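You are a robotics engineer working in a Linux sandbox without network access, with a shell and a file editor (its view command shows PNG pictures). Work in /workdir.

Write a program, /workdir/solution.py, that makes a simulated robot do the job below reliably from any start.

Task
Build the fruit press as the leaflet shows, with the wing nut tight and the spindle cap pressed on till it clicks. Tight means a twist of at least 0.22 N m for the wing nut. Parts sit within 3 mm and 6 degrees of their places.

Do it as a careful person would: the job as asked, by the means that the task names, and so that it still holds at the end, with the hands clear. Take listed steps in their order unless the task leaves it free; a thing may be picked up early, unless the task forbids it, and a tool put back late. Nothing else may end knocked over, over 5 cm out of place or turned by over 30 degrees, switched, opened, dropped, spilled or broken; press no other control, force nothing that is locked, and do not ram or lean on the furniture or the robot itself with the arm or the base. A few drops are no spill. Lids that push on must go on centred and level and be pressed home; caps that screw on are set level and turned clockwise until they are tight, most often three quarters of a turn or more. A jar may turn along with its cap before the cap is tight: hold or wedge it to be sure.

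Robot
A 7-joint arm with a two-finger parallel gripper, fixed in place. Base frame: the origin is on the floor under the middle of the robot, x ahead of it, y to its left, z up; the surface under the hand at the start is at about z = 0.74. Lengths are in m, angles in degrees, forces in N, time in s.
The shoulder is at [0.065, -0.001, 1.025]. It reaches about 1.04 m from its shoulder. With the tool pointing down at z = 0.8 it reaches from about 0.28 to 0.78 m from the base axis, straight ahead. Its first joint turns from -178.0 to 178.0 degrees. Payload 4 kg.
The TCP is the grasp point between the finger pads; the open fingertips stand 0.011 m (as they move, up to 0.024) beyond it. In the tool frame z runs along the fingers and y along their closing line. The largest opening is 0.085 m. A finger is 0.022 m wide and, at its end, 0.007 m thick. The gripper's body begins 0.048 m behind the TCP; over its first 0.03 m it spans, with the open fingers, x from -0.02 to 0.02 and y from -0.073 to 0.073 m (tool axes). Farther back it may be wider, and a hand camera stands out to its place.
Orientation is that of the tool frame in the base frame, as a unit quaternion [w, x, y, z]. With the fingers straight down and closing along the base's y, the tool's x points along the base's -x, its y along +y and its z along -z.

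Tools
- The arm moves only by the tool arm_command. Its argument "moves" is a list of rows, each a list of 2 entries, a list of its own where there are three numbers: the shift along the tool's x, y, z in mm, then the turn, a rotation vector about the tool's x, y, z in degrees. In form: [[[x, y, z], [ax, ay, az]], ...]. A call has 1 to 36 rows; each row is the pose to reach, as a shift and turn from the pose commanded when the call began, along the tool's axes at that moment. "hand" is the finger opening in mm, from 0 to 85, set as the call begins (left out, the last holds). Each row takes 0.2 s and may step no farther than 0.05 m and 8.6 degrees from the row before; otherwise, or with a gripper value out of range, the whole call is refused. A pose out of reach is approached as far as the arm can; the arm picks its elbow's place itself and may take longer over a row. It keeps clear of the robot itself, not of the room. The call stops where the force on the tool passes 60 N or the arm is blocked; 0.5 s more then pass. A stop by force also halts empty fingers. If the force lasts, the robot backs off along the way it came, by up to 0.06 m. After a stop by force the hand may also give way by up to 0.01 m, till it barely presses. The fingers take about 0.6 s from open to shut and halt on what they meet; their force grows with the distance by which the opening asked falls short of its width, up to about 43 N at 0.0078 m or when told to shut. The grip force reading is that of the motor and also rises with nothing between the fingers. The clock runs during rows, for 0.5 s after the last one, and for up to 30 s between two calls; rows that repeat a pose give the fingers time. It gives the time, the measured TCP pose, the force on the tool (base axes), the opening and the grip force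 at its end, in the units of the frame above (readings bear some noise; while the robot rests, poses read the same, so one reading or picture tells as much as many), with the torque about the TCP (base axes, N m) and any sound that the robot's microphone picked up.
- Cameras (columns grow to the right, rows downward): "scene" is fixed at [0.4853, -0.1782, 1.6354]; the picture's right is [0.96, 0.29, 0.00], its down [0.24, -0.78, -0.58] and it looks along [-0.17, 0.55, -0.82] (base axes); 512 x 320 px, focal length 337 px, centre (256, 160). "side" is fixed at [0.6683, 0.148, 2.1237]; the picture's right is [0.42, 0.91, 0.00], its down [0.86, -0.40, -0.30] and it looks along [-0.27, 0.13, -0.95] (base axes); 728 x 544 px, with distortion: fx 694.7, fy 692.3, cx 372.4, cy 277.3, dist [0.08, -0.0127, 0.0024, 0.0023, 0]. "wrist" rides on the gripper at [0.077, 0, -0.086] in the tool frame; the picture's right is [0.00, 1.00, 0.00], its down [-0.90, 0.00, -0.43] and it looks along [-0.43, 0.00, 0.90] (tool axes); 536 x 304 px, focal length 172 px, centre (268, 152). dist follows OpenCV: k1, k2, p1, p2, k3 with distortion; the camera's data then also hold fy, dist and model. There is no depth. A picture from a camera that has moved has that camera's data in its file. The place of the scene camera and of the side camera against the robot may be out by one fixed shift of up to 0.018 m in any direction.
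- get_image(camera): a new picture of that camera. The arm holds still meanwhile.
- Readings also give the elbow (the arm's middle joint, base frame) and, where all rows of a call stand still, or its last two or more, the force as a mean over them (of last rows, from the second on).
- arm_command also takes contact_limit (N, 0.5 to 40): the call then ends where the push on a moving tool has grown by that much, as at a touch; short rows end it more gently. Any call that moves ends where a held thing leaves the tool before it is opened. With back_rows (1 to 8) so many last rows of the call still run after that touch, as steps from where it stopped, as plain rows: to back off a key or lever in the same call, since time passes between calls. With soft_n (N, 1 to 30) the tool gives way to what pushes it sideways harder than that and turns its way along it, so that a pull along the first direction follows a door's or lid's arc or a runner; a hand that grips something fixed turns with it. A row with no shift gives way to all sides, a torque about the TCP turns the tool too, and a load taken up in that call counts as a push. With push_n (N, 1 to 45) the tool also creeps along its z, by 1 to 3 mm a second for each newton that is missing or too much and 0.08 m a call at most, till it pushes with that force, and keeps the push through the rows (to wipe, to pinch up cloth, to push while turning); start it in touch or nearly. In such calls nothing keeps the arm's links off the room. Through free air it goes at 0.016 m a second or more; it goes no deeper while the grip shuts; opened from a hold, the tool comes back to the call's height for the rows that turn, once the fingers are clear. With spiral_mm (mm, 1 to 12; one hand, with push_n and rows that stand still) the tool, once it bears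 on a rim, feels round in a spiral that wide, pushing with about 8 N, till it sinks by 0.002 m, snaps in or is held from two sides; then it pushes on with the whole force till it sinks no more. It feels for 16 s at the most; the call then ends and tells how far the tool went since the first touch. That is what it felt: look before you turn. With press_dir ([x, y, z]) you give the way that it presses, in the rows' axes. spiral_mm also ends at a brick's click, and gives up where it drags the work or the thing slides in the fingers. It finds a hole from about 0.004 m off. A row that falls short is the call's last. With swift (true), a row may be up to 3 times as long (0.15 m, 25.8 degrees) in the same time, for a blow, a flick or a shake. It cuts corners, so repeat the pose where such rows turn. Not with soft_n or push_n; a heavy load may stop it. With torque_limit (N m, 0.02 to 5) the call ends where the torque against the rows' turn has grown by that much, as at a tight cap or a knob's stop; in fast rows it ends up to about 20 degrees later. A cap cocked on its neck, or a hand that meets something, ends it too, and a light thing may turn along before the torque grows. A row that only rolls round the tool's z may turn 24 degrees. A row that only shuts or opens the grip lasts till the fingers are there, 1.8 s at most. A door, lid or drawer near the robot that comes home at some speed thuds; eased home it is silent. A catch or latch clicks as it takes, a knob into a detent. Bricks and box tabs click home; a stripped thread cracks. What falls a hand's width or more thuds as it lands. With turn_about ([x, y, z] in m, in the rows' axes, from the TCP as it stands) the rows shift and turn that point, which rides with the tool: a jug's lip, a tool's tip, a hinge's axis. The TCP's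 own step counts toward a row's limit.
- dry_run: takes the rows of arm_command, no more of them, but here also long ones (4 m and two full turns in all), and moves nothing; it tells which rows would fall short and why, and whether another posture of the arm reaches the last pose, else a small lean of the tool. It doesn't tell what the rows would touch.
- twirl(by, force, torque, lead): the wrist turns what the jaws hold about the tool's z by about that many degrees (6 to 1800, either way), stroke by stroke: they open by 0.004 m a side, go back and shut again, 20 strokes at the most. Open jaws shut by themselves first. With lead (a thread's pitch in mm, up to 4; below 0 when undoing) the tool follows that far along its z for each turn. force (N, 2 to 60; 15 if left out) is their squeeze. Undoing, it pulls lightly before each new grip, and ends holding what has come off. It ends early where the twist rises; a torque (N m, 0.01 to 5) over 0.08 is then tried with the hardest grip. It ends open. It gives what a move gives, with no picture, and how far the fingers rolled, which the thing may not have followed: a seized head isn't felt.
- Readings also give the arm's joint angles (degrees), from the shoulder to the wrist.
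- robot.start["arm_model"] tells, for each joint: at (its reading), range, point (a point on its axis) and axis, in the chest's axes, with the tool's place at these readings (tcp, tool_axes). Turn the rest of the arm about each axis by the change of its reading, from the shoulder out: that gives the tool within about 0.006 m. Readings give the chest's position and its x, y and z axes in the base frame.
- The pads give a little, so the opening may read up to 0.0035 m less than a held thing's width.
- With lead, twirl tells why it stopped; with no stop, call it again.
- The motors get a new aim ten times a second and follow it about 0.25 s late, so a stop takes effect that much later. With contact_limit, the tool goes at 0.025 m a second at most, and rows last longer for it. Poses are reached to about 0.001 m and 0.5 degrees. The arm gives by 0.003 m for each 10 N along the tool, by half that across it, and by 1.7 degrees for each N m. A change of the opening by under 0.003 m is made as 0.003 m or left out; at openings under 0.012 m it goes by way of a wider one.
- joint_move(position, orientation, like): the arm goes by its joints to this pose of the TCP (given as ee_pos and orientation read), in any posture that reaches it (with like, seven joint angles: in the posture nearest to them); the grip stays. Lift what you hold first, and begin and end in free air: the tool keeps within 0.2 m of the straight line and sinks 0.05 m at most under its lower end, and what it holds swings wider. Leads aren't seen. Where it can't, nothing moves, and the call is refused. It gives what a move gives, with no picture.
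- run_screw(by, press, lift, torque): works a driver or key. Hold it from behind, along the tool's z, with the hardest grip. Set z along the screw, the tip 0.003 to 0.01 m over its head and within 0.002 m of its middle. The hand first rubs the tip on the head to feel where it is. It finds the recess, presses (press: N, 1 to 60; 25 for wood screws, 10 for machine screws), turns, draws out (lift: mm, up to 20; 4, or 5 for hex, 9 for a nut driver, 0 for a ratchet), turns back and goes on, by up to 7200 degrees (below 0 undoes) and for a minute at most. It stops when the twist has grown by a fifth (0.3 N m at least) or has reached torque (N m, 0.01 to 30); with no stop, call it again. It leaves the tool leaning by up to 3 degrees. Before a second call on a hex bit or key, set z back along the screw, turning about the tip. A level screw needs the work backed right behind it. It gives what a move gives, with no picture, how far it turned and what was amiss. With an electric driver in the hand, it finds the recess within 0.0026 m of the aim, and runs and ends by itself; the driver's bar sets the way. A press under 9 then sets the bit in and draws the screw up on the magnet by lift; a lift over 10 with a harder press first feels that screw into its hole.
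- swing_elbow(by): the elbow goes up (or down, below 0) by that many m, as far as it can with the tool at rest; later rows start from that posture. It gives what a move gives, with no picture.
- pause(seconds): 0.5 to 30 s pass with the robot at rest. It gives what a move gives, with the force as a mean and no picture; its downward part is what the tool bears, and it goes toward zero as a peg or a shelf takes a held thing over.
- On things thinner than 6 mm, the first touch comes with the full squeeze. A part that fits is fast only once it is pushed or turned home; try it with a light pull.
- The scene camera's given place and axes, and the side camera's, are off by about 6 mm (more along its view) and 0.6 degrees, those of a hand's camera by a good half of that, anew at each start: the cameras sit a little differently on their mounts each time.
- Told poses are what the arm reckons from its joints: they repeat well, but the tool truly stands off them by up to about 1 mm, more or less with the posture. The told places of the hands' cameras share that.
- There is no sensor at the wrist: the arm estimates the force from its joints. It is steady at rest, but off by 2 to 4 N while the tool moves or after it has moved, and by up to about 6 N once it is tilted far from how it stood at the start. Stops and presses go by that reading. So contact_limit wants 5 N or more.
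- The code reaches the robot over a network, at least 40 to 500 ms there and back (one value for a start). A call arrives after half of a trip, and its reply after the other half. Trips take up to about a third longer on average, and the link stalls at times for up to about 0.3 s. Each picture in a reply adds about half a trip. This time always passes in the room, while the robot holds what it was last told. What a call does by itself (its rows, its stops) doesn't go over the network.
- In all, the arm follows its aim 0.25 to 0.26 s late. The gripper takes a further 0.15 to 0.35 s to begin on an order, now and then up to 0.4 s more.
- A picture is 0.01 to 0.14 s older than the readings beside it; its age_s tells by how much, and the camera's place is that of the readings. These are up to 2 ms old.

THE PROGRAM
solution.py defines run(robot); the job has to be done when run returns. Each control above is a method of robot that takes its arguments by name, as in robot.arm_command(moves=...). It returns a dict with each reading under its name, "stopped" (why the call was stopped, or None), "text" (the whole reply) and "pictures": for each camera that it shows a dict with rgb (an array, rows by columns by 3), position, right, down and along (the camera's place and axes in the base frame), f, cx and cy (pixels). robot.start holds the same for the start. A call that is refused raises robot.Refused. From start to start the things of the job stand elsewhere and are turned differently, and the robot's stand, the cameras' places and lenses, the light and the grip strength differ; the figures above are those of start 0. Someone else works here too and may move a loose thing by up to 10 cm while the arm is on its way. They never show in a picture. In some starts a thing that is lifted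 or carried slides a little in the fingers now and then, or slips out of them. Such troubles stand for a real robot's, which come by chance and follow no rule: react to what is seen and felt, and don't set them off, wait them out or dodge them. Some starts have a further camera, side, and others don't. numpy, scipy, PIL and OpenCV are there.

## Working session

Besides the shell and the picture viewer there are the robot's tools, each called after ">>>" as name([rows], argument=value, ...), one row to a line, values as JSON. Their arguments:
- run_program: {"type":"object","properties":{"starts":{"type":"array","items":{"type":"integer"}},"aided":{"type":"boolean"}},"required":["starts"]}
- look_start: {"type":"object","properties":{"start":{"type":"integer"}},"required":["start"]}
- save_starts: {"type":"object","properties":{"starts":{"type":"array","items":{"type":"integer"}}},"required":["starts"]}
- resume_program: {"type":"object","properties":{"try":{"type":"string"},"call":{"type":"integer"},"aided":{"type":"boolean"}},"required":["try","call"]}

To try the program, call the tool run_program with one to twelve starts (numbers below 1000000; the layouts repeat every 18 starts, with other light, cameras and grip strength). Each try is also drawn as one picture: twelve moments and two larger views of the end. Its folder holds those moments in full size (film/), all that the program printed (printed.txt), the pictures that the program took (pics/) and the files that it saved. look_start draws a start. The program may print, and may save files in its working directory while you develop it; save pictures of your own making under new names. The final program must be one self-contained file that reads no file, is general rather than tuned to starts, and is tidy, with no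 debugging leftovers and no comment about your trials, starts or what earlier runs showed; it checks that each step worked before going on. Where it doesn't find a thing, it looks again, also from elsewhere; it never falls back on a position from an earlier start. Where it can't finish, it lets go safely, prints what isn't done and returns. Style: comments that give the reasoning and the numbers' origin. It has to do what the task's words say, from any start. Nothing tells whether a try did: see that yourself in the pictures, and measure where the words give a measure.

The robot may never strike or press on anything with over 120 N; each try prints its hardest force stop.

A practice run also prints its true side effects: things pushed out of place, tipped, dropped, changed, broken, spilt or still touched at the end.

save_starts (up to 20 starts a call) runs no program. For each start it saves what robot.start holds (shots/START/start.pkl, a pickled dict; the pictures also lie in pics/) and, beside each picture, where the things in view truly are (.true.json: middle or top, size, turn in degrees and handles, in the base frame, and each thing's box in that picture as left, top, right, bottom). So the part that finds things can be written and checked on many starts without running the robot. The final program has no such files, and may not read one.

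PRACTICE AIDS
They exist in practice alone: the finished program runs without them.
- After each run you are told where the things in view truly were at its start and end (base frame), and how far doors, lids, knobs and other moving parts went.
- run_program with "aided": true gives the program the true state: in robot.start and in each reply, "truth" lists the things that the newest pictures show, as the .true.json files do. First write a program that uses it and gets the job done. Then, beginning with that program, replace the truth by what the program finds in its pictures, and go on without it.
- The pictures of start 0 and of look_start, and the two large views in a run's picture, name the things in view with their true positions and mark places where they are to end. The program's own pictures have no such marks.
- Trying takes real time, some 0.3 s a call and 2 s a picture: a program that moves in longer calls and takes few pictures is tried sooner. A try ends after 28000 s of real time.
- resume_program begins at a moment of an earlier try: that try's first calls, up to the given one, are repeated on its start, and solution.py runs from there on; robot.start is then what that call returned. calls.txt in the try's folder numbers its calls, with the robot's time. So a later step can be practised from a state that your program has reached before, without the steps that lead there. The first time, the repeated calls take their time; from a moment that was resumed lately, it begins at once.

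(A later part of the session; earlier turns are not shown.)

```bash
cd /workdir; cat src/p7_job.py
```

```text
# ------------------------------------------------------------------------------------- the work

TOUCH = 9          # N; well over the 2 to 4 N by which the force reading wanders
THREAD = 0.00175   # the spindle's pitch
TIGHT = 0.65       # N m; 0.22 is asked, but just after a turn the reading is up to 0.3 too high


class Builder:
    def __init__(self, robot):
        self.arm = Arm(robot)
        self.bench = Bench(self.arm)
        self.planner = Planner(self.bench)
        self.jobs = []       # the parts whose turn has come, with their seats
        self.unwanted = []   # parts that have to come out of the press, last first
        self.fastened = set()

    def descend(self, T, rise):
        """Comes down to T from rise above it.  Tells whether a touch ended that early."""
        path = [self.arm.in_reach(backed(T, z)) for z in ticks(rise, 0, 0.005)]
        return self.arm.send(straight(self.arm.aim, path[0], 0.005) + path[1:], contact_limit=TOUCH)

    def ascend(self, rise):
        self.arm.slide((backed(self.arm.aim, rise) - self.arm.aim)[:3, 3])

    def check(self, thing, views):
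        """Makes sure that a thing, and what it is on, are about where they were."""
        if thing.on:
            self.check(thing.on, views)
        if not self.bench.follow(thing, views):
            thing.lost = True
            raise Missed(f"the {thing.name} is not where it should be")

    # Taking

    def take(self, part, plan):
        """Looks at a part once more from close by, and grips it."""
        arm, hold, was = self.arm, plan.hold, part.pose
        goal = part.pose @ plan.same @ hold.tool
        rise = part.skin()[:, 2].max() + 0.02 - carry(goal, hand_skin(hold.opening)[0])[:, 2].min()
        self.bench.move(backed(goal, rise), hold.opening)
        self.check(part, [arm.look()])
        arm.rest()
        if apart(part.pose, was) > 0.008 or norm(turn_between(part.pose, was)) > 20:
            raise Missed(f"the {part.name} has moved")
        goal = part.pose @ plan.same @ hold.tool
        blocked = self.descend(goal, rise) and apart(arm.pose, goal) > 0.002
        if blocked or not arm.grip(hold.width):
            self.planner.failed.append(goal)
            part.lost = part.on is None   # a loose part may have been shoved
            arm.set_fingers(hold.opening)
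            self.ascend(rise)
            raise Missed(f"the {part.name} could not be gripped")
        # The pads centre and square the part between them; along them it stays as it was.
        off = np.r_[(inv(arm.pose) @ goal)[:3, 3], turn_between(arm.pose, goal)] * (1, 0, 1, 0, 1, 0)
        part.put(arm.pose @ nudge(off) @ inv(hold.tool), on=arm)

    def lift(self, part, socketed):
        """Draws a part out of its socket, or else out from under things and off the bench."""
        if socketed:
            return self.arm.slide(0.024 * part.pose[:3, 2] * np.sign(part.pose[2, 2]))
        offset = self.planner.way_out(part)
        if offset.any():
            self.arm.slide(offset + 0.003 * Z, contact_limit=TOUCH)
        self.arm.slide(0.024 * Z)

    def push(self, part, T, offset):
        """Pushes a part along the bench, with the shut fingers from the pose T."""
        arm = self.arm
        self.bench.move(backed(T, 0.04), 0)
        self.descend(T, 0.04)
        arm.slide(offset, contact_limit=TOUCH)
        self.ascend(0.04)
        part.put(shift(*offset) @ part.pose)
        part.lost = True

    def follow_held(self, view):
        """Sees how the part lies in the fingers.  One picture cannot tell depth well, so only
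        what the part can do is allowed for: sink between the pads, and swing on them."""
        part = self.bench.held
        pads = shift(*carry(view.tool, (0, 0, fingertip(view.gap) - 0.007)))
        closing, up = view.tool[:3, 1], upward(view.tool)
        pads[:3, :3] = np.c_[np.cross(closing, up), closing, up]
        tries = variants(part.pose, pads, 0, 0, ticks(-0.012, 0.004, 0.001), 0, ticks(-12, 12, 0.75), 0)
        T, share = refit([view], part.shape, part.pose, tries, (0.0004, 0.0004, 0.001, 0.3, 1.5, 0.3), pivot=pads)
        part.put(T, on=self.arm)
        return share

    # Putting

    def lower(self, part, place):
        """Lowers the held part into or over what takes it, till it rests on its seat."""
        arm, rise, tries = self.arm, place.guided + 0.01, 0
        aims = [np.zeros(3)] * 2 + [0.001 * toward(a) for a in (0, 180, 90, 270)]

        def short():
            return (part.pose - place.pose @ place.tipped)[2, 3]

        self.bench.move(raised(place.pose @ place.tipped @ inv(part.local), rise))
        for _ in range(16):
            view = arm.look()
            arm.rest()
            self.follow_held(view)
            if place.host:
                self.check(place.host, [view])
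            home = place.pose @ place.tipped @ shift(*aims[tries % 6])
            goal = home @ inv(part.local)
            hover = arm.in_reach(raised(goal, rise))
            if norm(turn_between(arm.aim, hover)) > 1.5 or apart(arm.aim, hover) > 0.006:
                arm.line(hover)
                continue
            # Each turn of the hand brings a new error of its own, so a small one is left as it is.
            goal = about(home[:3, 3], spin(hover[:3, :3] @ turn_between(hover, arm.aim))) @ goal
            self.descend(raised(goal, -0.003), rise - 0.001)
            if tries and place.host and PARTS[part.name].entry == SPINDLE_TOP and abs(short() - place.guided) < 0.004:
                # It stands on the spindle's end again, so the hand feels round for the bore.
                arm.send([arm.aim] * 2, push_n=8, spiral_mm=3, press_dir=(-arm.aim[2, :3]).tolist())
                arm.rest()
            if 0.004 < short() < place.guided - 0.003:   # it has entered, but rubs
                arm.slide(-(short() + 0.003) * Z, 0.005, contact_limit=1.5 * TOUCH)
            if short() < (0.004 if place.host else 0.008):
                return
            self.ascend(rise - short())
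            tries += 1
        raise Missed(f"the {part.name} does not go home")

    def let_go(self, part, place):
        self.arm.set_fingers(self.arm.gap + place.release)
        part.put(place.pose, on=place.host)
        self.ascend(place.guided + 0.02)

    def screw_down(self, nut):
        """Turns the nut down the thread in half turns, till the twist shows that it is tight."""
        arm, turned, width, top = self.arm, 0.0, self.arm.gap, self.arm.pose[2, 3]
        x, y, collar_top = carry(self.bench.stand.pose, PARTS["nut"].low * Z)
        # The last turn is made slowly, since a stop by torque comes late.
        free = 360 * (nut.pose[2, 3] - collar_top) / THREAD - 300

        def upright(turn):
            # Fingertips that brushed the collar would turn it, and the block with it.
            height = max(top - 0.001 - THREAD * turned / 360, collar_top + fingertip(width) + 0.0045)
            return hand_at((x, y, height), heading_and_lean(arm.pose)[0] - turn)

        def turn(angle, step, **limits):
            start, before = arm.aim, heading_and_lean(arm.pose)[0]
            stopped = arm.send([start @ spin(Z, a) @ shift(z=THREAD * max(a, 0) / 360) for a in ticks(0, angle, step)[1:]], **limits)
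            return stopped, (before - heading_and_lean(arm.pose)[0] + 90) % 360 - 90

        def regrip():
            arm.set_fingers(0.07)   # wide enough to pass the wings
            back = upright(-180)
            turn(-180, 23)
            arm.rest()   # only now has the arm sprung back from where the nut drew it
            arm.line(back)
            if not arm.grip(width):
                nut.lost = True
                raise Missed("the wing nut could not be gripped again")

        arm.line(upright(0))
        for _ in range(40):
            if arm.roll < -20:
                regrip()
            stopped, angle = turn(min(180, arm.roll + ROLL), 20 if turned < free else 8, torque_limit=0.3)
            turned += angle
            # The pads may slip round the hub, by up to 35 degrees, before they bear on the wings.
            for _ in range(12 if stopped else 0):
                if arm.roll < -ROLL - 5:
                    break
                arm.send([arm.aim @ spin(Z, 4)] * 3)
                if arm.torque[2] > TIGHT:
                    return
        raise Stuck("the wing nut does not get tight")

    def press_on(self):
        """Presses the cap down in small steps till it clicks, which takes about 13 N."""
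        arm = self.arm
        for _ in range(10):
            if "snap" in arm.heard or arm.force[2] > 32:
                break
            arm.send([raised(arm.aim, -0.0015)] * 2)
        arm.line(raised(arm.pose, 0.001))
        # Without a click, a light pull tells whether it is fast.
        if "snap" not in arm.heard and not arm.slide(0.006 * Z, 0.001, contact_limit=6):
            raise Missed("the cap does not click on")

    def carry_out(self, part, plan):
        """Brings a part to the planned place.  In the press, it is fastened and looked at."""
        arm, stand, place, source = self.arm, self.bench.stand, plan.place, part.on
        self.take(part, plan)
        arm.heard = ""
        self.fastened.discard(part)
        if not (part.name == "nut" and source is stand):   # it may be on the thread already
            self.lift(part, source is not None)
            self.lower(part, place)
        if place.host is not stand:
            return self.let_go(part, place)
        if PARTS[part.name].driven:
            part.put(part.pose, on=stand)   # the hand must not try to lift it any more
            if part.name == "nut":
                self.screw_down(part)
            else:
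                self.press_on()
            self.fastened.add(part)
            place = place._replace(seat=raised(place.seat, -PARTS[part.name].driven))
        self.let_go(part, place)
        if part.name != "stave":
            self.bench.move(hand_at(carry(stand.pose, (SPINDLE_TOP + 0.04) * Z), heading_and_lean(arm.pose)[0]), 0.085)
        self.check(part, [arm.look()])

    def put_aside(self, part):
        place = self.planner.aside(part)
        self.lower(part, place)
        self.let_go(part, place)

    # Deciding what is next

    def is_seated(self, part, seat):
        """Well inside the 3 mm and 6 degrees allowed.  A stave that leans more would stop the hoop."""
        if part.lost or part.on is not self.bench.stand or PARTS[part.name].driven and part not in self.fastened:
            return False
        askew = abs(wrap(bearing(part.local[:3, 0]), 180)) if part.name == "block" else 0
        return apart(part.local, seat) < 0.0025 and tilt_of(part.local) < 2.3 and askew < 3

    def is_out(self, part):
        """Whether a part stands in a rack or lies on the bench itself."""
        return not part.lost and part is not self.bench.held and part.skin()[:, 2].min() < BENCH + RACK_FLOOR + 0.003

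    def undone(self):
        return [job for job in self.jobs if not self.is_seated(*job)]

    def cover(self, part):
        """What to take off the press next to get at a part: its topmost part, or the nearest stave."""
        fitted = [other for other, _ in self.jobs if other.on is self.bench.stand and not other.lost]
        if fitted and fitted[-1].name == "stave":
            return min(fitted[1:], key=lambda stave: norm(stave.middle - part.middle))
        return fitted[-1] if fitted else None

    def advance(self, part, seat):
        """Carries a part toward its seat.  If it lies where it is hard to grip, room is made first."""
        stand, plan = self.bench.stand, self.planner.choose(part, seat)
        local = carry(inv(stand.pose), part.skin())
        if part.on is stand:
            buried = part.name != "stave" and self.cover(part) is not part
        else:
            inside = norm(local.mean(0)[:2]) < SLOT_CIRCLE and SLOT_FLOOR < local[:, 2].mean() < BASKET_TOP
            buried = inside and (plan.taking > 1.5 * AWKWARD or self.bench.has_plate() and local[:, 2].max() < BASKET_TOP)
        if buried:
            raise Buried(f"the hand cannot get at the {part.name}")
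        if plan.taking > AWKWARD and part.on is None:
            cost, T, offset = self.planner.pushing(part)
            if cost < min(plan.taking, 2 * AWKWARD):
                return self.push(part, T, offset)
        if not plan.hold:
            part.lost = True   # it may have been seen wrongly
            raise Missed(f"the hand cannot get at the {part.name}")
        self.carry_out(part, plan)

    def uncover(self, part):
        cover = self.cover(part)
        if cover is None or cover.name in ("disc", "hoop", "nut", "cap"):
            raise Stuck(f"the {part.name} is out of the hand's reach")
        self.unwanted += [part, cover]
        if cover.name == "plate":   # it brings up what lies on it
            part.put(part.pose, on=cover)
            part.lost = True

    def catch_up(self):
        """Does whatever is next, as things stand, till all parts whose turn has come are seen in their seats."""
        arm, bench = self.arm, self.bench
        while self.undone():
            self.unwanted = [part for part in self.unwanted if not self.is_out(part)]
            part, seat = (self.unwanted[-1], None) if self.unwanted else self.undone()[0]
            part.attempts += 1
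            if part.attempts > 30 or len(part.finds) > 9:
                raise Stuck(f"the {part.name} does not get into its place")
            try:
                if bench.lost_hosts():
                    bench.find_host(bench.lost_hosts()[0])
                elif bench.held:
                    part = bench.held
                    self.put_aside(part)
                elif part.lost:
                    bench.find_part(part)
                else:
                    self.advance(part, seat)
            except Buried:
                self.uncover(part)
            except Missed as why:
                if isinstance(why, Slipped):
                    part.put(part.pose)
                    part.lost = True
                if not bench.held:
                    arm.set_fingers(arm.gap + 0.006)

    def build(self):
        bench = self.bench
        bench.survey()
        for name, kind in PARTS.items():
            if name == "stave":
                self.jobs += zip(self.planner.share_out(bench.named(name)), SLOTS)
            else:
                self.jobs.append((bench.named(name)[0], shift(z=kind.low)))
            self.catch_up()
            if name == "stave":   # a later one may have nudged an earlier one
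                views = bench.look_round(carry(bench.stand.pose, SPINDLE_TOP * Z), 0.035, 0, BENCH)
                for thing in [bench.stand] + bench.named(name):
                    thing.lost = not bench.follow(thing, views)
                self.catch_up()

    def leave(self):
        """Puts down what is still held, and takes the hand clear."""
        arm, part = self.arm, self.bench.held
        if part:
            try:
                self.put_aside(part)
            except Stuck:
                arm.holding = 0.0
                arm.slide(-0.3 * Z, contact_limit=TOUCH)
        arm.set_fingers(arm.gap + 0.012)
        arm.slide(0.08 * Z)


def run(robot):
    builder = Builder(robot)
    try:
        builder.build()
        print("The fruit press is built.")
    except Stuck as trouble:
        done = {part.name for part, _ in builder.jobs} - {part.name for part, _ in builder.undone()}
        print(f"Stopped, as {trouble}.  Not fitted:", ", ".join(name for name in PARTS if name not in done))
    builder.leave()
```

```bash
cd /workdir; cat src/p5_bench.py
```

```text
# ---------------------------------------------------------------------------- what stands where

class Thing:
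    """Something seen.  One that is in a rack, on the stand or in the hand moves with that."""

    def __init__(self, name, pose, on=None):
        self.name, self.shape = name, SHAPES[name]
        self.attempts, self.finds = 0, []   # how much it has been worked on, and where searches for it ended
        self.put(pose, on)

    def put(self, pose, on=None):
        self.on, self.local, self.lost = on, pose if on is None else inv(on.pose) @ pose, False

    @property
    def pose(self):
        return self.local if self.on is None else self.on.pose @ self.local

    @property
    def middle(self):
        return carry(self.pose, middle_of(self.name))

    def skin(self, step=0.004):
        return carry(self.pose, skin_of(self.name, step))


@functools.cache
def hand_points(gap_mm):
    """Points on the fingers' ends, and points on the rest of the hand."""
    solids = hand_shape(gap_mm / 1000)
    ends = [solids[k] for k in (0, 1, 6, 7)]
    return (np.vstack([s.surface(0.003) for s in ends]),
            np.vstack([s.surface(0.016 if s.bound > 0.1 else 0.008) for s in solids if s not in ends]))


def hand_skin(*gaps):
    """The same, for several openings together."""
    return [np.vstack([hand_points(round(1000 * gap))[k] for gap in gaps]) for k in (0, 1)]


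def clearance(points, solids, enough=0.02):
    """The least distance of the points from the bench and the solids, if less than enough."""
    low, high = points.min(0), points.max(0)
    least = min(enough, low[2] - BENCH)
    for solid in solids:
        margin = max(least, 0)
        if not solid.hollow and (solid.low < high + margin).all() and (solid.high > low - margin).all():
            near = points[((points > solid.low - margin) & (points < solid.high + margin)).all(1)]
            least = min(least, solid.distance(near).min(initial=least))
        if least < -0.003:
            break
    return least


class Relief:
    """A map of how high the hand has to stay, and of where a fall would do the most harm."""

    CELL, EDGE, CELLS = 0.004, -0.4, 420
    MARGIN = 0.018   # for the arm's lag in bends, and for a part that sinks in the fingers

    def __init__(self, things, ground):
        # Flat parts may have been moved anywhere, so the whole bench counts as 25 mm high.
        heights = np.zeros((self.CELLS, self.CELLS), np.float32)
        for thing in things:
            skin = thing.skin(0.003)
            np.maximum.at(heights, self.index(skin), skin[:, 2] - BENCH)
        self.floor = BENCH + self.MARGIN + self.widened(heights.clip(0.025), self.MARGIN)
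        beyond = np.ones_like(heights)
        if len(ground):
            cv2.fillConvexPoly(beyond, cv2.convexHull(np.column_stack(self.index(ground)[::-1]).astype(np.int32)), 0)
        self.taken = np.maximum(heights > 0, beyond)
        self.room = distance_transform_edt(self.taken == 0) * self.CELL
        self.harm = cv2.blur(self.taken + 2 * beyond + 2 * (heights > 0.04), (15, 15))

    def index(self, points):
        return tuple(np.rint((points[..., :2] - self.EDGE) / self.CELL).clip(0, self.CELLS - 1).astype(int).T)

    def widened(self, heights, margin):
        return cv2.dilate(heights, cv2.getStructuringElement(cv2.MORPH_ELLIPSE, (2 * round(margin / self.CELL) + 1,) * 2))

    def lack(self, points):
        """How far the points must rise to be clear; below 0, how far they may sink."""
        return (self.floor[self.index(points)] - points[:, 2]).max()


class Bench:
    """Knows what stands where, keeps that up to date, and moves the hand round it."""

    FOUND = 0.49   # things score 0.55 or more; look-alikes, such as ruddy shadows, up to 0.47

    def __init__(self, arm):
        self.arm, self.things, self.stand, self.knocks = arm, [], None, 0
        self.ground = np.zeros((0, 3))   # points known to be over the bench

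    def named(self, name):
        return [t for t in self.things if t.name == name]

    def riders(self, host):
        return [t for t in self.things if t.on is host]

    @property
    def held(self):
        return next(iter(self.riders(self.arm)), None)

    def standing(self, *but):
        return [t for t in self.things if t not in but and t.on not in but + (self.arm,) and not (t.lost and t.name in PARTS)]

    def lost_hosts(self):
        return [t for t in self.things if t.lost and t.name not in PARTS]

    def has_plate(self):
        return any(t.name == "plate" for t in self.riders(self.stand))

    def solids(self, *but):
        """The solids of all that stands about, but for these things and what is on them."""
        return [s for t in self.standing(*but) for s in placed(t.shape, t.pose) if not s.hollow]

    def relief(self, *but):
        return Relief(self.standing(*but), self.ground)

    def with_riders(self, thing):
        """A thing's shape, and the shapes of what is on it without their colours."""
        riders = [s for t in self.riders(thing) for s in placed(t.shape, t.local)]
        for solid in riders:
            solid.colour = None
        return thing.shape + riders

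    def sockets(self, but):
        """The pockets and slots in which no other stave stands: what they are in, and where."""
        every = [(rack, pocket) for rack in self.named("rack") for pocket in POCKETS] + [(self.stand, slot) for slot in SLOTS]
        return [(host, seat) for host, seat in every if all(t is but or apart(t.local, seat) > 0.008 for t in self.riders(host))]

    # Moving

    def route(self, goal, bow, points, relief):
        """Poses from over the hand to over goal that clear everything.  An empty hand stays up.
        A part goes as low as it can, so that it would not fall far.  It does not climb beside
        the stand, though, where it would be hard to pick up."""
        way = self.arm.across(self.arm.aim, goal, bow)
        ends, k = (way[0][2, 3], goal[2, 3]), np.arange(len(way))
        heights = np.full(len(way), max(ends))
        least = heights * (not self.held or bool(self.lost_hosts()))
        least[[0, -1]] = np.maximum(least[0], ends)
        slopes = 0.03 * (abs(k[:, None] - k) - 1).clip(0)
        beside = [bool(self.held) and norm((P - self.stand.pose)[:2, 3]) < 0.15 for P in way]
        for _ in range(3):   # height and lean depend on each other
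            poses = [self.arm.in_reach(raised(P, height - P[2, 3])) for P, height in zip(way, heights)]
            needs = np.maximum(heights + [relief.lack(carry(P, points)) for P in poses], least)
            needs[beside] = needs[beside].max(initial=0)
            heights = (needs - slopes).max(1)
        return [self.arm.in_reach(raised(P, height - P[2, 3])) for P, height in zip(way, heights)]

    def move(self, goal, opening=None):
        """Straight up, across, and straight down to goal.  A part goes round things, not over them."""
        arm, part, relief = self.arm, self.held, self.relief()
        points = np.vstack(hand_skin(arm.gap, arm.gap if opening is None else opening) + ([carry(part.local, skin_of(part.name, 0.005))] if part else []))

        def risk(way):
            places = np.array([carry(P @ part.local, middle_of(part.name)) for P in way])
            lengths = norm(np.diff(places, axis=0), axis=1) + 0.003
            return lengths @ (1 + (places[:, 2] - BENCH) / 0.1 + 2 * relief.harm[relief.index(places)])[1:]

        bows = [(0, 0, 0)] + [reach * toward(a) for reach in (0.05, 0.1) for a in range(0, 360, 45) if part]
        ways = [self.route(goal, bow, points, relief) for bow in bows]
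        way, rows = min(ways, key=risk) if part else ways[0], [arm.aim]
        legs = [[raised(arm.aim, z) for z in ticks(0, way[0][2, 3] - arm.aim[2, 3], 0.01)],
                [P for A, B in zip(way, way[1:]) for P in straight(A, B, 0.012)],
                [raised(goal, z) for z in ticks(way[-1][2, 3] - goal[2, 3], 0, 0.01)]]
        for leg in legs:
            leg = [arm.in_reach(P) for P in leg]
            if apart(rows[-1], leg[-1]) > 0.001 or norm(turn_between(rows[-1], leg[-1])) > 0.1:
                rows += thinned(rows[-1], leg) + leg[-1:]   # the repeat keeps the arm from cutting the corner
            if opening and opening > arm.gap + 0.01 and len(rows) > 1 and relief.lack(carry(arm.aim, points)) > 0.01:
                self.go(rows[1:])   # the fingers open only once they are out from between things
                rows = [arm.aim]
        self.go(rows[1:] or rows, opening)

    def go(self, rows, opening=None):
        if self.arm.send(rows, opening):
            self.knocks += 1
            raise (Missed if self.knocks < 3 else Stuck)("the arm ran into something")

    def look_from(self, eye, heading):
        """A picture of the bench below the point eye."""
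        T = hand_at((0, 0, 0), heading, -8)
        self.move(shift(*(eye - carry(T, CAMERA))) @ T, None if self.held else 0.085)
        return self.arm.look()

    def look_round(self, point, rise, back, floor):
        """Pictures of a point from four sides: from rise above it and back from it, or as much
        higher as keeps the hand off things and over the height floor."""
        arm, relief, points, views = self.arm, self.relief(), np.vstack(hand_skin(0.085)), []
        for roll in sorted((135, 45, -45, -135), reverse=arm.roll > 0):
            heading = roll - 180 + arm.azimuth(shift(*point))
            T = hand_at(point + rise * Z - back * toward(heading), heading)
            while relief.lack(hand := carry(arm.in_reach(T), points)) > 0 or hand[:, 2].min() < floor:
                T = raised(T, 0.01)
            self.move(T, 0.085)
            views.append(arm.look())
        return views

    # Finding everything at the start

    def sweep(self, radius=0.6):
        """Pictures of all the bench within reach.  They are widest across the camera's heading."""
        azimuths = [5, 27, 49, 71, 93][::1 if bearing(self.arm.pose[:3, 3]) < 49 else -1]
        return [self.look_from(radius * toward(a) + 1.11 * Z, a - 90) for a in azimuths]

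    def places(self, step, but=None):
        """Places within reach that nothing known covers."""
        places = grid(ticks(-0.3, 1.0, step), ticks(-0.3, 1.0, step), [BENCH])
        places = places[(abs(norm(places[:, :2], axis=1) - 0.65) < 0.35) & (abs(bearing(places.T) - 50) < 65)]
        return places[~hidden(places + 0.001 * Z, 100 * Z, self.solids(*[but] * bool(but)))]

    def likeliest(self, thing, views):
        """The best pose for a thing that stands upright on the bench, and its score."""
        shape, around = self.with_riders(thing), self.solids(thing)
        poses = spot(views, shape, self.places(0.004, thing), around, [0] if thing.name == "stand" else None)
        if thing.name == "rack":   # its colour hardly tells where along its length it is
            slides = ticks(-0.07, 0.07, 0.002), ticks(-0.006, 0.006, 0.002), 0, 0, 0, ticks(-3, 3, 1)
            poses += [align(views, shape, T, variants(T, T, *slides), around) for T in poses[:3]]
        return max((settle(views, shape, T, around) for T in poses), key=lambda f: f[1], default=(None, 0))

    def search(self, thing, views):
        """The pose of such a thing.  If the views don't show it clearly, more are taken, nearer
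        and farther out.  In the end less will do, as it is looked at again before it is touched."""
        for radius, least in ((None, self.FOUND), (0.5, self.FOUND), (0.7, 0.35)):
            if radius:
                views += self.sweep(radius)
            T, score = self.likeliest(thing, views)
            if score > least:
                return find_spout(views, T, 3, self.solids(thing)) if thing.name == "stand" else T
        raise Stuck(f"the {thing.name} is nowhere to be seen")

    def add(self, name, views):
        thing = Thing(name, UPRIGHT)
        self.things += [thing] + [Thing("stave", pocket, on=thing) for pocket in POCKETS if name == "rack"]
        thing.put(self.search(thing, views))
        return thing

    def survey(self):
        """Finds everything, and how the camera sits on its mount."""
        for _ in range(3):
            self.things, views = [], self.sweep()
            self.stand = self.add("stand", views)
            views += self.look_round(carry(self.stand.pose, SPINDLE_TOP * Z), 0.035, 0, BENCH)
            near = [v for v in views if norm((v.eye - self.stand.pose[:3, 3])[:2]) < 0.35]
            mount, T, share = calibrate(near, self.stand.pose)
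            if share > 0.75:   # 0.95 is usual
                break
        else:
            raise Stuck("the pictures of the stand don't agree")
        self.arm.mount = mount
        for view in views:
            view.remount(mount)
        self.stand.put(find_spout(views, T, 30))
        facing, places = bearing(T[:3, 3]), self.places(0.012)   # the leaflet stands behind the stand and faces the robot
        places = places[norm(places - T[:3, 3] - 0.3 * toward(facing), axis=1) < 0.22]
        self.things.append(Thing("leaflet", find_leaflet(views, places, facing + ticks(-30, 30, 3))))
        # Big things first: they hide the small ones, and rule out look-alikes.
        for name in ("hoop", "rack", "rack", "disc", "plate", "block", "nut", "cap", "collar"):
            self.add(name, views)
        self.ground = np.vstack([t.skin(0.02) for t in self.things])

    # Keeping up

    def fit_seated(self, name, views, T, around):
        """Fits a part that is about at its seat T, allowing for the play that it has there."""
        shape = SHAPES[name]
        if name != "stave":
            # A block or nut may be turned any way, and its edges alone are easily taken for others.
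            turned, fits = not is_round(shape, UPRIGHT), []
            for P in (T @ spin(Z, a) for a in (range(-80, 100, 20) if turned else [0])):
                tries = variants(P, P, 0, 0, ticks(0, 0.015, 0.003), 0, 0, ticks(-10, 10, 2) if turned else 0)
                fits.append(refit(views, shape, P, tries, (0.001, 0.001, 0.001, 0.5, 0.5, 3), around, P))
            return max(fits, key=lambda f: f[1] + likeness(views, shape, f[0], around))
        foot = T @ shift(z=0.007)
        tries = variants(T, foot, 0, 0, 0, ticks(-6, 6, 1), ticks(-10, 10, 1), 0)
        return refit(views, shape, T, tries, (0.0005, 0.0005, 0, 1, 1, 0.5), around, foot)

    def follow(self, thing, views):
        """Refits a thing that should be about where it was.  Tells whether it is."""
        T, shape, around = thing.pose, self.with_riders(thing), self.solids(thing)
        if self.held:
            around += placed(self.held.shape, self.held.pose)
        if thing.on:
            # Among its neighbours a part may be told by its edges or by its colour, seldom by both.
            # An empty seat matches at most 0.63 of the edges, and has a likeness under 0.05.
            T, share = self.fit_seated(thing.name, views, T, around)
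            score = max(share - 0.25, likeness(views, shape, T, around) + 0.28)
            if tilt_of(T) < 1.5:   # then its weight stands it upright
                T = about(T[:3, 3], spin(tipping(T[:3, 2], Z))) @ T
        elif thing.name in ("stand", "rack"):
            T, score = refit(views, shape, T, nearby(T, 0.008, 4), (0.0015, 0.0015, 0, 0, 0, 1), around)
            score += 0.1   # many of their edges lie in the dark between staves
        else:
            T, score = settle(views, shape, T, around, 0.004)
            score += 0.2 * bool(thing.finds)   # one that has fallen may lie in shadow or among others
        if score > 0.45:
            thing.put(T, thing.on)
        return score > 0.45

    def guesses(self, part, views, near, reach, hunches=()):
        """Where a part may be, best first: a score, the pose, and what it sits in or on."""
        known, found = self.solids(part), []
        evidence = Evidence(views, part.name, known, near, reach)
        for score, T in evidence.poses(hunches):
            on_spindle = norm((T - self.stand.pose)[:2, 3]) < 0.004 and abs(T[2, 2]) > 0.98
            # Where an earlier search ended, the part could not be taken, so it may not be there at all.
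            doubt = 0.1 * sum(norm(carry(T, middle_of(part.name)) - middle) < 0.004 for middle in part.finds)
            found.append((score - doubt, T, self.stand if on_spindle else None))
        for host, seat in self.sockets(part) if part.name == "stave" else [(self.stand, shift(z=PARTS[part.name].low))]:
            if norm((carry(host.pose, seat[:3, 3]) - near)[:2]) < reach:
                T, share = self.fit_seated(part.name, views, host.pose @ seat, known)
                found.append((evidence.judge(T, share, seated=True), T, host))
        # No grip will try out a part that seems to be in its seat, so that has to be clear.
        return sorted((guess for guess in found if guess[2] is None or guess[0] > self.FOUND), key=first, reverse=True)

    def find_host(self, host):
        """Finds the stand or a rack that has been moved with all that is on it."""
        T = self.search(host, self.sweep())
        reversed_rack = host.name == "rack" and T[:3, 0] @ host.pose[:3, 0] < 0   # it looks the same both ways
        host.put(T @ spin(Z, 180 * reversed_rack))

    def sightings(self, part, near):
        """Looks for a part round a point, and then closely at the two likeliest places."""
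        near, tried = np.r_[near[:2], BENCH], []
        views = self.look_round(near, 0.24, 0.06, BENCH + SPINDLE_TOP + 0.03)
        for thing in self.standing():   # the fall may have shoved other things
            movable = thing.name == "block" or thing.name != "leaflet" and thing.on is not self.stand
            if movable and norm((thing.middle - near)[:2]) < 0.2:
                self.follow(thing, views)
        for score, T, _ in self.guesses(part, views, near, 0.24):
            middle, top = carry(T, middle_of(part.name)), carry(T, skin_of(part.name))[:, 2].max()
            if score > 0.2 and len(tried) < 2 and all(norm(middle - other) > 0.05 for other in tried):
                tried.append(middle)
                yield from self.guesses(part, self.look_round(middle, 0.11, 0.03, top + 0.04), middle, 0.09, [T])[:1]

    def find_part(self, part):
        """Finds a part that has fallen or been moved: first round where it was, then everywhere.
        If nothing is clearly it, the likeliest sighting is taken, and the grip will tell."""
        areas, best = [part.middle, self.stand.middle] + [0.6 * toward(a) for a in (20, 45, 70, 90, 0)], (0.3, None, None)
        for sighting in (s for near in areas for s in self.sightings(part, near)):
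            best = max(best, sighting, key=first)
            if best[0] > self.FOUND:
                break
        _, T, host = best
        if T is None:   # with the plate in, little of the basket's inside shows
            raise (Buried if self.has_plate() else Stuck)(f"the {part.name} is nowhere to be seen")
        part.put(max((T @ flip for flip in PARTS[part.name].flips), key=lambda P: P[2, 2]), host)
        part.finds.append(part.middle)
```

```bash
cd /workdir; cat src/p6_plan.py; cat src/p4_arm.py
```

```text
# ------------------------------------------------------------------------------- choosing grips

class Hold(NamedTuple):
    """A way to grip a part."""
    tool: np.ndarray   # the hand's pose in the part's frame
    width: float
    opening: float
    cost: float


def hold_at(width, tip, pitch, heading=0, wider=0.024, cost=0.0):
    """The grip in which the middle of the fingertips' end comes to lie at tip."""
    return Hold(hand_at(tip, heading, pitch) @ shift(z=-fingertip(width)), width, width + wider, cost)


def axial_holds(width, low, pitches, cost=0.0):
    """Grips across a part's axis, with the pads' lowest corner at the height low."""
    return [hold_at(width, (0.014 * sin, 0, low + 0.011 * abs(sin)), p, cost=cost * abs(p))
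            for p, sin in zip(pitches, np.sin(np.radians(pitches)))]


def stave_holds():
    """The staves stand under 6 mm apart on the inside, so the pads keep to their outer 7 mm.
    The steep pitches, with the hand outside the basket, suit a stave that lies on the bench."""
    return [hold_at(0.022, (0.011 * np.cos(np.radians(p)) - 0.002 + max(0, 0.0002 * p), 0, 0.081), p * side, 90 - 90 * side, 0.014, 0.06 * abs(p))
            for side in (1, -1) for p in (-65, -55, -45, -24, -18, -14, -10, -5, 0, 5, 10, 14, 18, 24)]


def hoop_holds():
    """The hoop is wider than the hand opens, so it is taken by its wall."""
    pitches = (-28, -20, -10, 0, 10, 20, 28)
    return [hold_at(0.016, (0.008 * sin, y, 0.004 + 0.011 * abs(sin)), p, wider=0.02, cost=0.01 * abs(p))
            for y in (-0.0605, 0.0605) for p, sin in zip(pitches, np.sin(np.radians(pitches)))]


def pinches(width, *points, heading=0):
    """Grips from all round a closing line through each point.  Where there is no room for the
    middle of the pads, their end or a corner has to do."""
    pads = (0, 0.009, 0), (0, 0.004, 1), (0.007, 0.004, 1.5), (-0.007, 0.004, 1.5), (0.008, 0.0025, 2.5), (-0.008, 0.0025, 2.5)
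    return [Hold(hand_at(point, heading, pitch) @ shift(side, 0, depth - fingertip(width)), width, min(width + 0.012, 0.085), cost)
            for point in points for pitch in range(-180, 180, 10) for side, depth, cost in pads]


def on_axis(*heights):
    return [height * Z for height in heights]


def either_end(name):
    return UPRIGHT, about(middle_of(name), UPSIDE_DOWN)


ANY_WAY, BOTH_WAYS = np.arange(0, 360, 15), (0, 180)


class Part(NamedTuple):
    low: float                     # the height of its underside in the press
    holds: list                    # grips that suit its place there
    pinches: list                  # grips to stand it up again after a fall
    turns: tuple = ANY_WAY         # turns about its axis that leave it looking the same
    flips: tuple = (UPRIGHT,)      # the same for turning it over
    seated: tuple = ANY_WAY        # the turns that it may have in the press
    entry: float = SPINDLE_TOP     # the height at which it meets what it goes into or over
    driven: float = 0.0            # the last stretch, which it has to be screwed or pressed down
    release: float = 0.012         # how much the fingers open to let go in the press


# In the leaflet's order.  The spindle stands far out of the disc and plate, so the hand takes
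# them aslant, beside it.
PARTS = {
    "disc": Part(0.042, axial_holds(0.024, 0.006, (38, 45), 0.1), pinches(0.024, *on_axis(0.015))),
    "stave": Part(SLOT_FLOOR, stave_holds(),
                  pinches(0.022, *on_axis(0.085, 0.068, 0.048)) + pinches(0.010, *on_axis(0.085, 0.068, 0.048), heading=90),
                  BOTH_WAYS, either_end("stave"), (0,), SLOT_MOUTH, release=0.002),
    "hoop": Part(0.124, hoop_holds(), pinches(0.016, (0, 0.0605, 0.012), (0, -0.0605, 0.012)), entry=BASKET_TOP, release=0.008),
    "plate": Part(0.066, axial_holds(0.024, 0.062, (30, 38, 45), 0.05), pinches(0.024, *on_axis(0.072, 0.05))),
    "block": Part(0.151, axial_holds(0.032, 0.003, (-20, -10, -5, 0, 5, 10, 20), 0.03),
                  pinches(0.032, (0, 0, 0.01), (0.028, 0, 0.01), (-0.028, 0, 0.01)) + pinches(0.080, (0, 0, 0.01), heading=90),
                  BOTH_WAYS, either_end("block"), BOTH_WAYS),
    "collar": Part(0.171, axial_holds(0.032, 0.002, (-10, 0, 10, 20), 0.05), pinches(0.032, *on_axis(0.005)), flips=either_end("collar")),
    "nut": Part(0.181, axial_holds(0.024, 0.0025, (0,)),
                pinches(0.024, *on_axis(0.008)) + pinches(0.058, *on_axis(0.018), heading=90) + pinches(0.007, (0.022, 0, 0.017), (-0.022, 0, 0.017)),
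                BOTH_WAYS, driven=0.010),
    "cap": Part(0.205, axial_holds(0.021, 0.0025, (-10, 0, 10, 20), 0.05), pinches(0.021, *on_axis(0.008)), driven=0.0015),
}


class Place(NamedTuple):
    """Where a part is to be put."""
    host: Thing                  # the stand or a rack; None for the bare bench
    seat: np.ndarray             # the part's pose in the host's frame
    guided: float = 0.0          # how far it goes into or over the host
    release: float = 0.012
    cost: float = 0.0
    tipped: np.ndarray = UPRIGHT   # how it stands on an edge, against its seat, when it is let go

    @property
    def pose(self):
        return self.seat if self.host is None else self.host.pose @ self.seat


class Plan(NamedTuple):
    cost: float
    hold: Hold = None
    same: np.ndarray = None   # which of its like-looking poses the part is taken to be in
    place: Place = None
    taking: float = np.inf    # the grip's share of the cost


AWKWARD, HOPELESS = 10, 40   # costs: 0 is comfortable; at 10 the hand brushes something or the arm falls short


def strain(arm, T, guided, rise):
    """The cost of the arm's posture, for coming down to T from rise above it.  Over the last
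    stretch, guided long, the part cannot lean."""
    def lean(P):
        return norm(turn_between(P, arm.in_reach(P)))

    slant, heel = 180 - tilt_of(T), abs(np.degrees(np.arcsin(T[2, 1].clip(-1, 1))))
    if slant > 80 or heel > 50:
        return HOPELESS
    _, bend, roll = arm.posture(T)
    cost = 0.08 * max(0, slant - 45) + 0.05 * heel + 0.5 * max(0, abs(roll) - ROLL + 10)
    cost += 0.3 * max(0, 25 - bend) + max(0, 12 - bend)   # a straight wrist swings wildly
    cost += 40 * max(0, 0.28 - norm((T[:3, 3] - WRIST_TO_TCP * T[:3, 2] - arm.shoulder)[:2]))   # so does one near the base
    return cost if cost > HOPELESS else cost + 4 * lean(T) + 1.5 * lean(raised(T, guided)) + 0.02 * lean(raised(T, rise))


def crowding(arm, T, gaps, solids, rise, own=()):
    """The cost of the lack of room for the hand on that way, with the fingers at either of the
    gaps.  At the last gap they must also pass the solids own."""
    if carry(T, np.vstack(hand_skin(gaps[0])))[:, 2].min() < BENCH - 0.001:
        return HOPELESS
    path = [arm.in_reach(backed(T, z)) for z in ticks(0, rise, 0.02)]
    ends, rest = (np.vstack([carry(P, points) for P in path]) for points in hand_skin(*gaps))
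    cost = (np.interp(clearance(ends, solids, 0.008), (-0.003, -0.001, 0, 0.008), (40, 10, 1.5, 0))
            + np.interp(clearance(rest, solids), (-0.003, 0.002, 0.005, 0.02), (60, 10, 2, 0)))
    if own and cost < HOPELESS:
        passing = np.vstack([carry(P, points) for P in path for points in hand_skin(gaps[-1])])
        cost += HOPELESS * ramp(-clearance(passing, own, 0.001), 0, 0.002)
    return cost


class Planner:
    """Chooses how to take a part so that the same grip also suits where it goes."""

    def __init__(self, bench):
        self.bench, self.arm = bench, bench.arm
        self.failed = []   # poses of the hand in which a grip went wrong

    def takings(self, part, hold, solids):
        """The ways to take a part with that hold."""
        kind, own = PARTS[part.name], placed(part.shape, part.pose)
        if part.on is self.bench.stand:   # there is little room in the press
            hold = hold._replace(opening=hold.width + kind.release + 0.002)
        for same in (flip @ spin(Z, a) for flip in kind.flips for a in kind.turns):
            T = part.pose @ same @ hold.tool
            cost = hold.cost + strain(self.arm, T, 0.016 if part.on else 0.002, 0.06)
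            if cost < HOPELESS:
                cost += crowding(self.arm, T, (hold.width, hold.opening), solids, 0.06, own)
                cost += 4 * sum(apart(T, P) < 0.012 and norm(turn_between(T, P)) < 14 for P in self.failed)
            yield Plan(cost, hold, same)

    def placing(self, hold, place, solids, limit=HOPELESS):
        """The cost of putting a part there with that hold; exact only if it is under limit."""
        T, rise = place.pose @ place.tipped @ hold.tool, max(0.04, place.guided + 0.02)
        cost = place.cost + strain(self.arm, T, place.guided, rise)
        return cost if cost >= limit else cost + crowding(self.arm, T, (hold.width + place.release,), solids, rise)

    def cheapest(self, part, holds, places):
        """The best plan to bring a part to one of the places."""
        best, solids, known = Plan(HOPELESS), self.bench.solids(part), {}
        for cost, hold, same, *_ in sorted((plan for hold in holds for plan in self.takings(part, hold, solids)), key=first):
            if cost >= best.cost:
                break
            begin = self.arm.posture(part.pose @ same @ hold.tool)[2]
            for place in (p for p in places if cost + p.cost < best.cost):
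                key = id(hold), id(place)
                if key not in known:
                    known[key] = self.placing(hold, place, solids, best.cost - cost), self.arm.posture(place.pose @ hold.tool)[2]
                more, end = known[key]
                # Of equally good ways, take the one with the least rolling of the wrist.
                rolling = abs(begin - end) / 400 + abs(begin - self.arm.roll) / 1000
                best = min(best, Plan(cost + more + rolling, hold, same, place, cost), key=first)
        return best

    def seats(self, name, seat):
        kind = PARTS[name]
        return [Place(self.bench.stand, raised(seat, kind.driven) @ spin(Z, a), kind.entry - kind.low - kind.driven, kind.release)
                for a in kind.seated]

    def rests(self, part):
        """Places to put a part down: a stave in a free pocket, and any part on the open bench."""
        name, relief, places = part.name, self.bench.relief(part), []
        for host, seat in self.bench.sockets(part) if name == "stave" else ():
            top = carry(host.pose @ seat, STAVE * Z)
            if host.name == "rack":   # far pockets are hard to take from again
                cost = 3 * norm(top - part.middle) + 40 * max(0, norm(top[:2]) - 0.65)
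                places += [Place(host, seat @ spin(Z, a), RACK_TOP - RACK_FLOOR, cost=cost) for a in BOTH_WAYS]
        skin = skin_of(name)
        spots = np.array([radius * toward(a) + BENCH * Z for radius in ticks(0.42, 0.62, 0.02) for a in range(0, 100, 3)])
        room = relief.room[relief.index(spots)] - norm((skin - middle_of(name))[:, :2], axis=1).max()
        costs = np.interp(room, (0.005, 0.02, 0.08), (HOPELESS, 3, 0)) + 3 * norm(spots - part.middle, axis=1)
        lies = [lie @ spin(Z, a) for lie in LIES[name] for a in PARTS[name].turns if a == 0 or a % 90 == 0 and abs(lie[2, 2]) < 0.5]
        # An upright part may be let go a little tipped, as it then falls onto its foot.
        turns = [spin(axis, a) for axis in (X, Y) for a in (20, -20)]
        tips = [about(skin[carry(turn, skin)[:, 2].argmin()], turn) for turn in turns]
        for _ in range(3):
            spot, cost = spots[costs.argmin()], costs.min()
            costs[norm(spots - spot, axis=1) < 0.07] = HOPELESS
            for lie in lies:
                for a in range(0, 360, 30):
                    # Each quarter turn takes one more grip, which is easiest with the hand leaning sideways.
                    outward = abs((spin(Z, a) @ lie)[0])
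                    more = tilt_of(lie) / 7.5 + 4 * outward[1 if lie[2, 2] < -0.5 else 2]
                    seat = shift(*spot) @ spin(Z, bearing(spot) + a) @ lie
                    places.append(Place(None, seat, cost=cost + more))
                    places += [Place(None, seat, cost=cost + 4, tipped=tip) for tip in tips if tilt_of(lie) < 1]
        return sorted(places, key=lambda place: place.cost)

    def choose(self, part, seat):
        """A plan that brings a part to its seat or, if no grip will do that, to where one does.
        With no seat, it is only put down somewhere."""
        kind, solids = PARTS[part.name], self.bench.solids(part)
        if seat is None:
            return self.cheapest(part, kind.holds + ([] if part.on else kind.pinches), self.rests(part))
        seats = self.seats(part.name, seat)
        plan = self.cheapest(part, kind.holds, seats)
        if plan.cost > AWKWARD:
            least = min(self.placing(hold, place, solids) for hold in kind.holds for place in seats)
            if plan.cost > least + AWKWARD:
                detour = self.cheapest(part, kind.pinches + kind.holds, self.rests(part))
                if detour.cost + least + 4 < plan.cost or not plan.hold:
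                    return detour
        return plan

    def aside(self, part):
        """Where to put the part that is in the hand."""
        hold, solids = Hold(inv(part.local), self.arm.gap, self.arm.gap, 0), self.bench.solids()
        return min(self.rests(part), key=lambda place: self.placing(hold, place, solids))

    def passes(self, part, shifts):
        """Whether a part can be shifted like that without coming against anything."""
        skin, solids = part.skin(0.005), self.bench.solids(part)
        return clearance(np.vstack([skin + s for s in shifts]), solids, 0.001) > min(0, clearance(skin, solids)) - 0.001

    def way_out(self, part):
        """The level shift that brings a fallen part out from under things, so that it can rise."""
        for offset in (reach * toward(a) for reach in ticks(0, 0.12, 0.02) for a in range(0, 360, 30)):
            if self.passes(part, [s * offset + 0.003 * Z for s in ticks(0, 1, 0.125)] + [offset + z * Z for z in ticks(0.003, 0.06, 0.006)]):
                return 1.2 * offset
        return np.zeros(3)

    def pushing(self, part):
        """How to push a part that lies cramped into the open, with the back of a shut finger: the
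        cost, the hand's pose behind the part, and the level shift."""
        solids, relief, middle = self.bench.solids(part), self.bench.relief(part), part.middle
        skin, best = part.skin() - middle, (HOPELESS, None, None)
        if middle[2] + skin[:, 2].min() > BENCH + 0.005 or relief.room[relief.index(middle)] > 0.05:
            return best
        for angle in range(0, 360, 20):
            way, side = toward(angle), toward(angle + 90)
            room = relief.room[relief.index(middle + 0.08 * way)]
            path = np.outer(ticks(0.008, 0.08, 0.008), way)
            if room < 0.03 or not any(self.passes(part, path + swerve * side) for swerve in (0, -0.006, 0.006)):
                continue
            for aside, turn, pitch in grid(ticks(-0.014, 0.014, 0.007), (90, -90), ticks(-45, 45, 15)):
                # A push beside the middle turns the part more than it moves it.
                cost = 4 * ramp(room, 0.08, 0.03) + 250 * abs(aside) + 0.02 * abs(pitch)
                behind = (skin[abs(skin @ side - aside) < 0.016] @ way).min() - 0.018
                tip = np.r_[(middle + aside * side + behind * way)[:2], BENCH + 0.003 + 0.011 * np.sin(np.radians(abs(pitch)))]
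                T = hand_at(tip, angle + turn, pitch) @ shift(z=-fingertip(0))
                for P in (T, shift(*0.05 * way) @ T, shift(*0.09 * way) @ T):
                    if cost < best[0]:
                        cost += (strain(self.arm, P, 0, 0.04) + crowding(self.arm, P, (0,), solids, 0.04)) / 2
                best = min(best, (cost, T, 0.09 * way), key=first)
        return best

    def share_out(self, staves):
        """A stave for each slot.  Far staves need a leaning hand, which not all slots allow."""
        holds, solids = PARTS["stave"].holds, self.bench.solids()
        places = [self.seats("stave", slot)[0] for slot in SLOTS]
        takes = np.array([[min(plan.cost for plan in self.takings(stave, hold, others)) for hold in holds]
                          for stave in staves for others in [self.bench.solids(stave)]])
        puts = np.array([[self.placing(hold, place, solids) for hold in holds] for place in places])
        ways = np.array([[apart(place.pose, stave.pose) for stave in staves] for place in places])
        return [staves[k] for k in linear_sum_assignment((puts[:, None] + takes).min(2) + 3 * ways)[1]]


# ------------------------------------------------------------------------------------------ arm

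class Stuck(Exception):
    """The work cannot go on."""


class Missed(Stuck):
    """This attempt at a step went wrong; another may do."""


class Slipped(Missed):
    """The held thing has left the fingers."""


class Buried(Missed):
    """Parts of the press keep the hand from a part that has fallen into it, or sits askew in it."""


UPPER_ARM, FOREARM, WRIST_TO_TCP = 0.4208, 0.3143, 0.3095   # from robot.start["arm_model"]
STRETCH, BEND, ROLL = 0.727, 113, 160   # a little inside the limits: 0.735 m, 117 and 175 degrees


def hand_at(point, heading, pitch=0.0):
    """A pose with the fingers down.  The camera looks toward heading; with pitch the fingers tip
    that way too, and the camera comes lower."""
    return shift(*point) @ spin(Z, heading) @ spin(Y, 180 - pitch)


def heading_and_lean(T):
    lean = tipping(-Z, T[:3, 2])
    return bearing(-(spin(lean, -1) @ T)[:3, 0]), lean


def upward(T):
    """The steepest way up for the hand at T that has no part along the fingers' closing line."""
    up = Z - T[2, 1] * T[:3, 1]
    return up / norm(up)


def backed(T, rise):
    return shift(*rise * upward(T)) @ T


def straight(A, B, step=0.04, turn=8.0):
    """Poses from A (left out) to B, evenly spaced."""
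    roll = turn_between(A, B)
    n = max(1, int(np.ceil(max(apart(A, B) / step, norm(roll) / turn))))
    return [shift(*(B - A)[:3, 3] * k / n) @ A @ spin(roll, k / n) for k in range(1, n + 1)]


def thinned(start, path, step=0.045, turn=8.2):
    """As few of a path's closely spaced poses as the limits of a row (0.05 m, 8.6 degrees) allow."""
    rows = [start]
    for here, then in zip(path, path[1:] + [None]):
        if then is None or apart(rows[-1], then) > step or norm(turn_between(rows[-1], then)) > turn:
            rows += straight(rows[-1], here, step, turn)
    return rows[1:]


class Arm:
    """Sends poses to the robot, and knows what it can reach."""

    def __init__(self, robot):
        self.robot, self.mount, self.heard = robot, np.zeros(6), ""
        self.holding = 0.0   # the width of what is gripped
        model = robot.start["arm_model"]
        self.shoulder = np.add(robot.start["chest position"], model["point"][0][:2] + model["point"][1][2:])
        self.read(robot.start)
        self.aim = self.pose

    def read(self, reply):
        self.pose = shift(*reply["ee_pos"])
        self.pose[:3, :3] = Rotation.from_quat(np.roll(reply["orientation"], -1)).as_matrix()
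        self.gap, self.roll = reply["finger_gap"], reply["joint angles"][6]
        self.force, self.torque = np.array(reply["ft_force"]), np.array(reply["ft_torque"])
        self.heard += "".join(line for line in reply["text"].splitlines() if line.startswith("heard"))

    def posture(self, T):
        """With the elbow up: the distance from shoulder to wrist, and the last two joints' angles.
        The bend counts as below 0 where the hand points up from the forearm."""
        span = T[:3, 3] - WRIST_TO_TCP * T[:3, 2] - self.shoulder
        stretch = norm(span)
        along = span / stretch
        up = Z - along[2] * along
        cos = np.clip((stretch ** 2 + FOREARM ** 2 - UPPER_ARM ** 2) / (2 * stretch * FOREARM), -1, 1)
        sin, up = np.sqrt(1 - cos ** 2), up / norm(up)
        forearm, above = (cos * along - sin * up) @ T[:3, :3], (sin * along + cos * up) @ T[:3, 2]
        return stretch, np.degrees(np.arccos(forearm[2])) * (-1 if above > 0.1 else 1), bearing(forearm)

    def in_reach(self, T, pivot=None):
        """T, with the fingers tipped outward about pivot as far as the arm needs to get there."""
        pivot = T[:3, 3] if pivot is None else pivot
        axis, lean, leaning = np.cross(toward(self.azimuth(T)), Z), 0.0, T
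        while lean < 60:
            stretch, bend, _ = self.posture(leaning)
            lack = max((stretch - STRETCH) / 0.006, (bend - BEND) / 3)   # no more than the degrees needed
            if lack <= 0:
                break
            lean += lack + 0.1
            leaning = about(pivot, spin(axis, lean)) @ T
        return leaning

    def azimuth(self, T):
        return bearing(T[:3, 3] - self.shoulder)

    def across(self, A, B, bow=(0, 0, 0)):
        """Closely spaced poses from A, near which the hand is, to B, along an arc whose middle lies
        bow off the straight line.  The hand turns whichever way round keeps the last joint off its stops."""
        (begin, lean_a), (end, lean_b) = heading_and_lean(A), heading_and_lean(B)
        turn = self.posture(self.in_reach(B))[2] - self.roll + self.azimuth(B) - self.azimuth(A)
        turn += wrap(end - begin - turn)
        n = 1 + int(max((apart(A, B) + 2 * norm(bow)) / 0.014, (abs(turn) + norm(lean_b - lean_a)) / 4))
        return [shift(*(A + (B - A) * s)[:3, 3] + 4 * s * (1 - s) * np.array(bow)) @ spin(lean_a + (lean_b - lean_a) * s)
                @ hand_at((0, 0, 0), begin + turn * s) for s in np.arange(n + 1) / n]

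    def send(self, poses, opening=None, **limits):
        """Runs through the poses.  Tells whether something stopped the hand on the way."""
        if opening is not None:
            limits["hand"], self.holding = min(85.0, 1000 * opening), 0.0
        for k in range(0, len(poses), 36):
            rows = poses[k:k + 36]
            moves = [[(1000 * (inv(self.aim) @ P)[:3, 3]).tolist(), turn_between(self.aim, P).tolist()] for P in rows]
            try:
                reply = self.robot.arm_command(moves=moves, **limits)
            except self.robot.Refused as why:
                raise Missed(f"the robot refused a move ({why})") from why
            self.read(reply)
            # Rows count from the pose last commanded, which a stop sets to where the hand got.
            cut_short = reply["stopped"] or "out of reach" in reply["text"]
            self.aim = self.pose if cut_short else rows[-1]
            if "left the tool" in (reply["stopped"] or "") or self.gap < 0.5 * self.holding:
                self.holding = 0.0
                raise Slipped("a part has slipped")
            if reply["stopped"]:
                return True
            if cut_short and poses[k + 36:]:
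                return self.send(straight(self.aim, poses[k + 36]) + poses[k + 37:], **limits)
        return False

    def line(self, T, step=0.04, **limits):
        return self.send(straight(self.aim, T, step), **limits)

    def set_fingers(self, opening):
        self.send([self.aim], opening)

    def grip(self, width):
        """Shuts the fingers.  Tells whether they hold something about that wide."""
        self.set_fingers(0)
        self.holding = self.gap if abs(self.gap - width) < 0.003 + 0.05 * width else 0.0
        return bool(self.holding)

    def slide(self, offset, step=0.012, **limits):
        """Moves straight by the offset, leaning only as far as the reach asks."""
        start = self.aim
        return self.send([self.in_reach(shift(*np.multiply(offset, s)) @ start) for s in ticks(0, 1, step / norm(offset))[1:]], **limits)

    def rest(self):
        """In free air, later moves count from where the hand really is."""
        self.aim = self.pose

    def look(self):
        reply = self.robot.get_image(camera="wrist")
        return View(reply["pictures"]["wrist"], self.pose, self.gap, self.mount)
```

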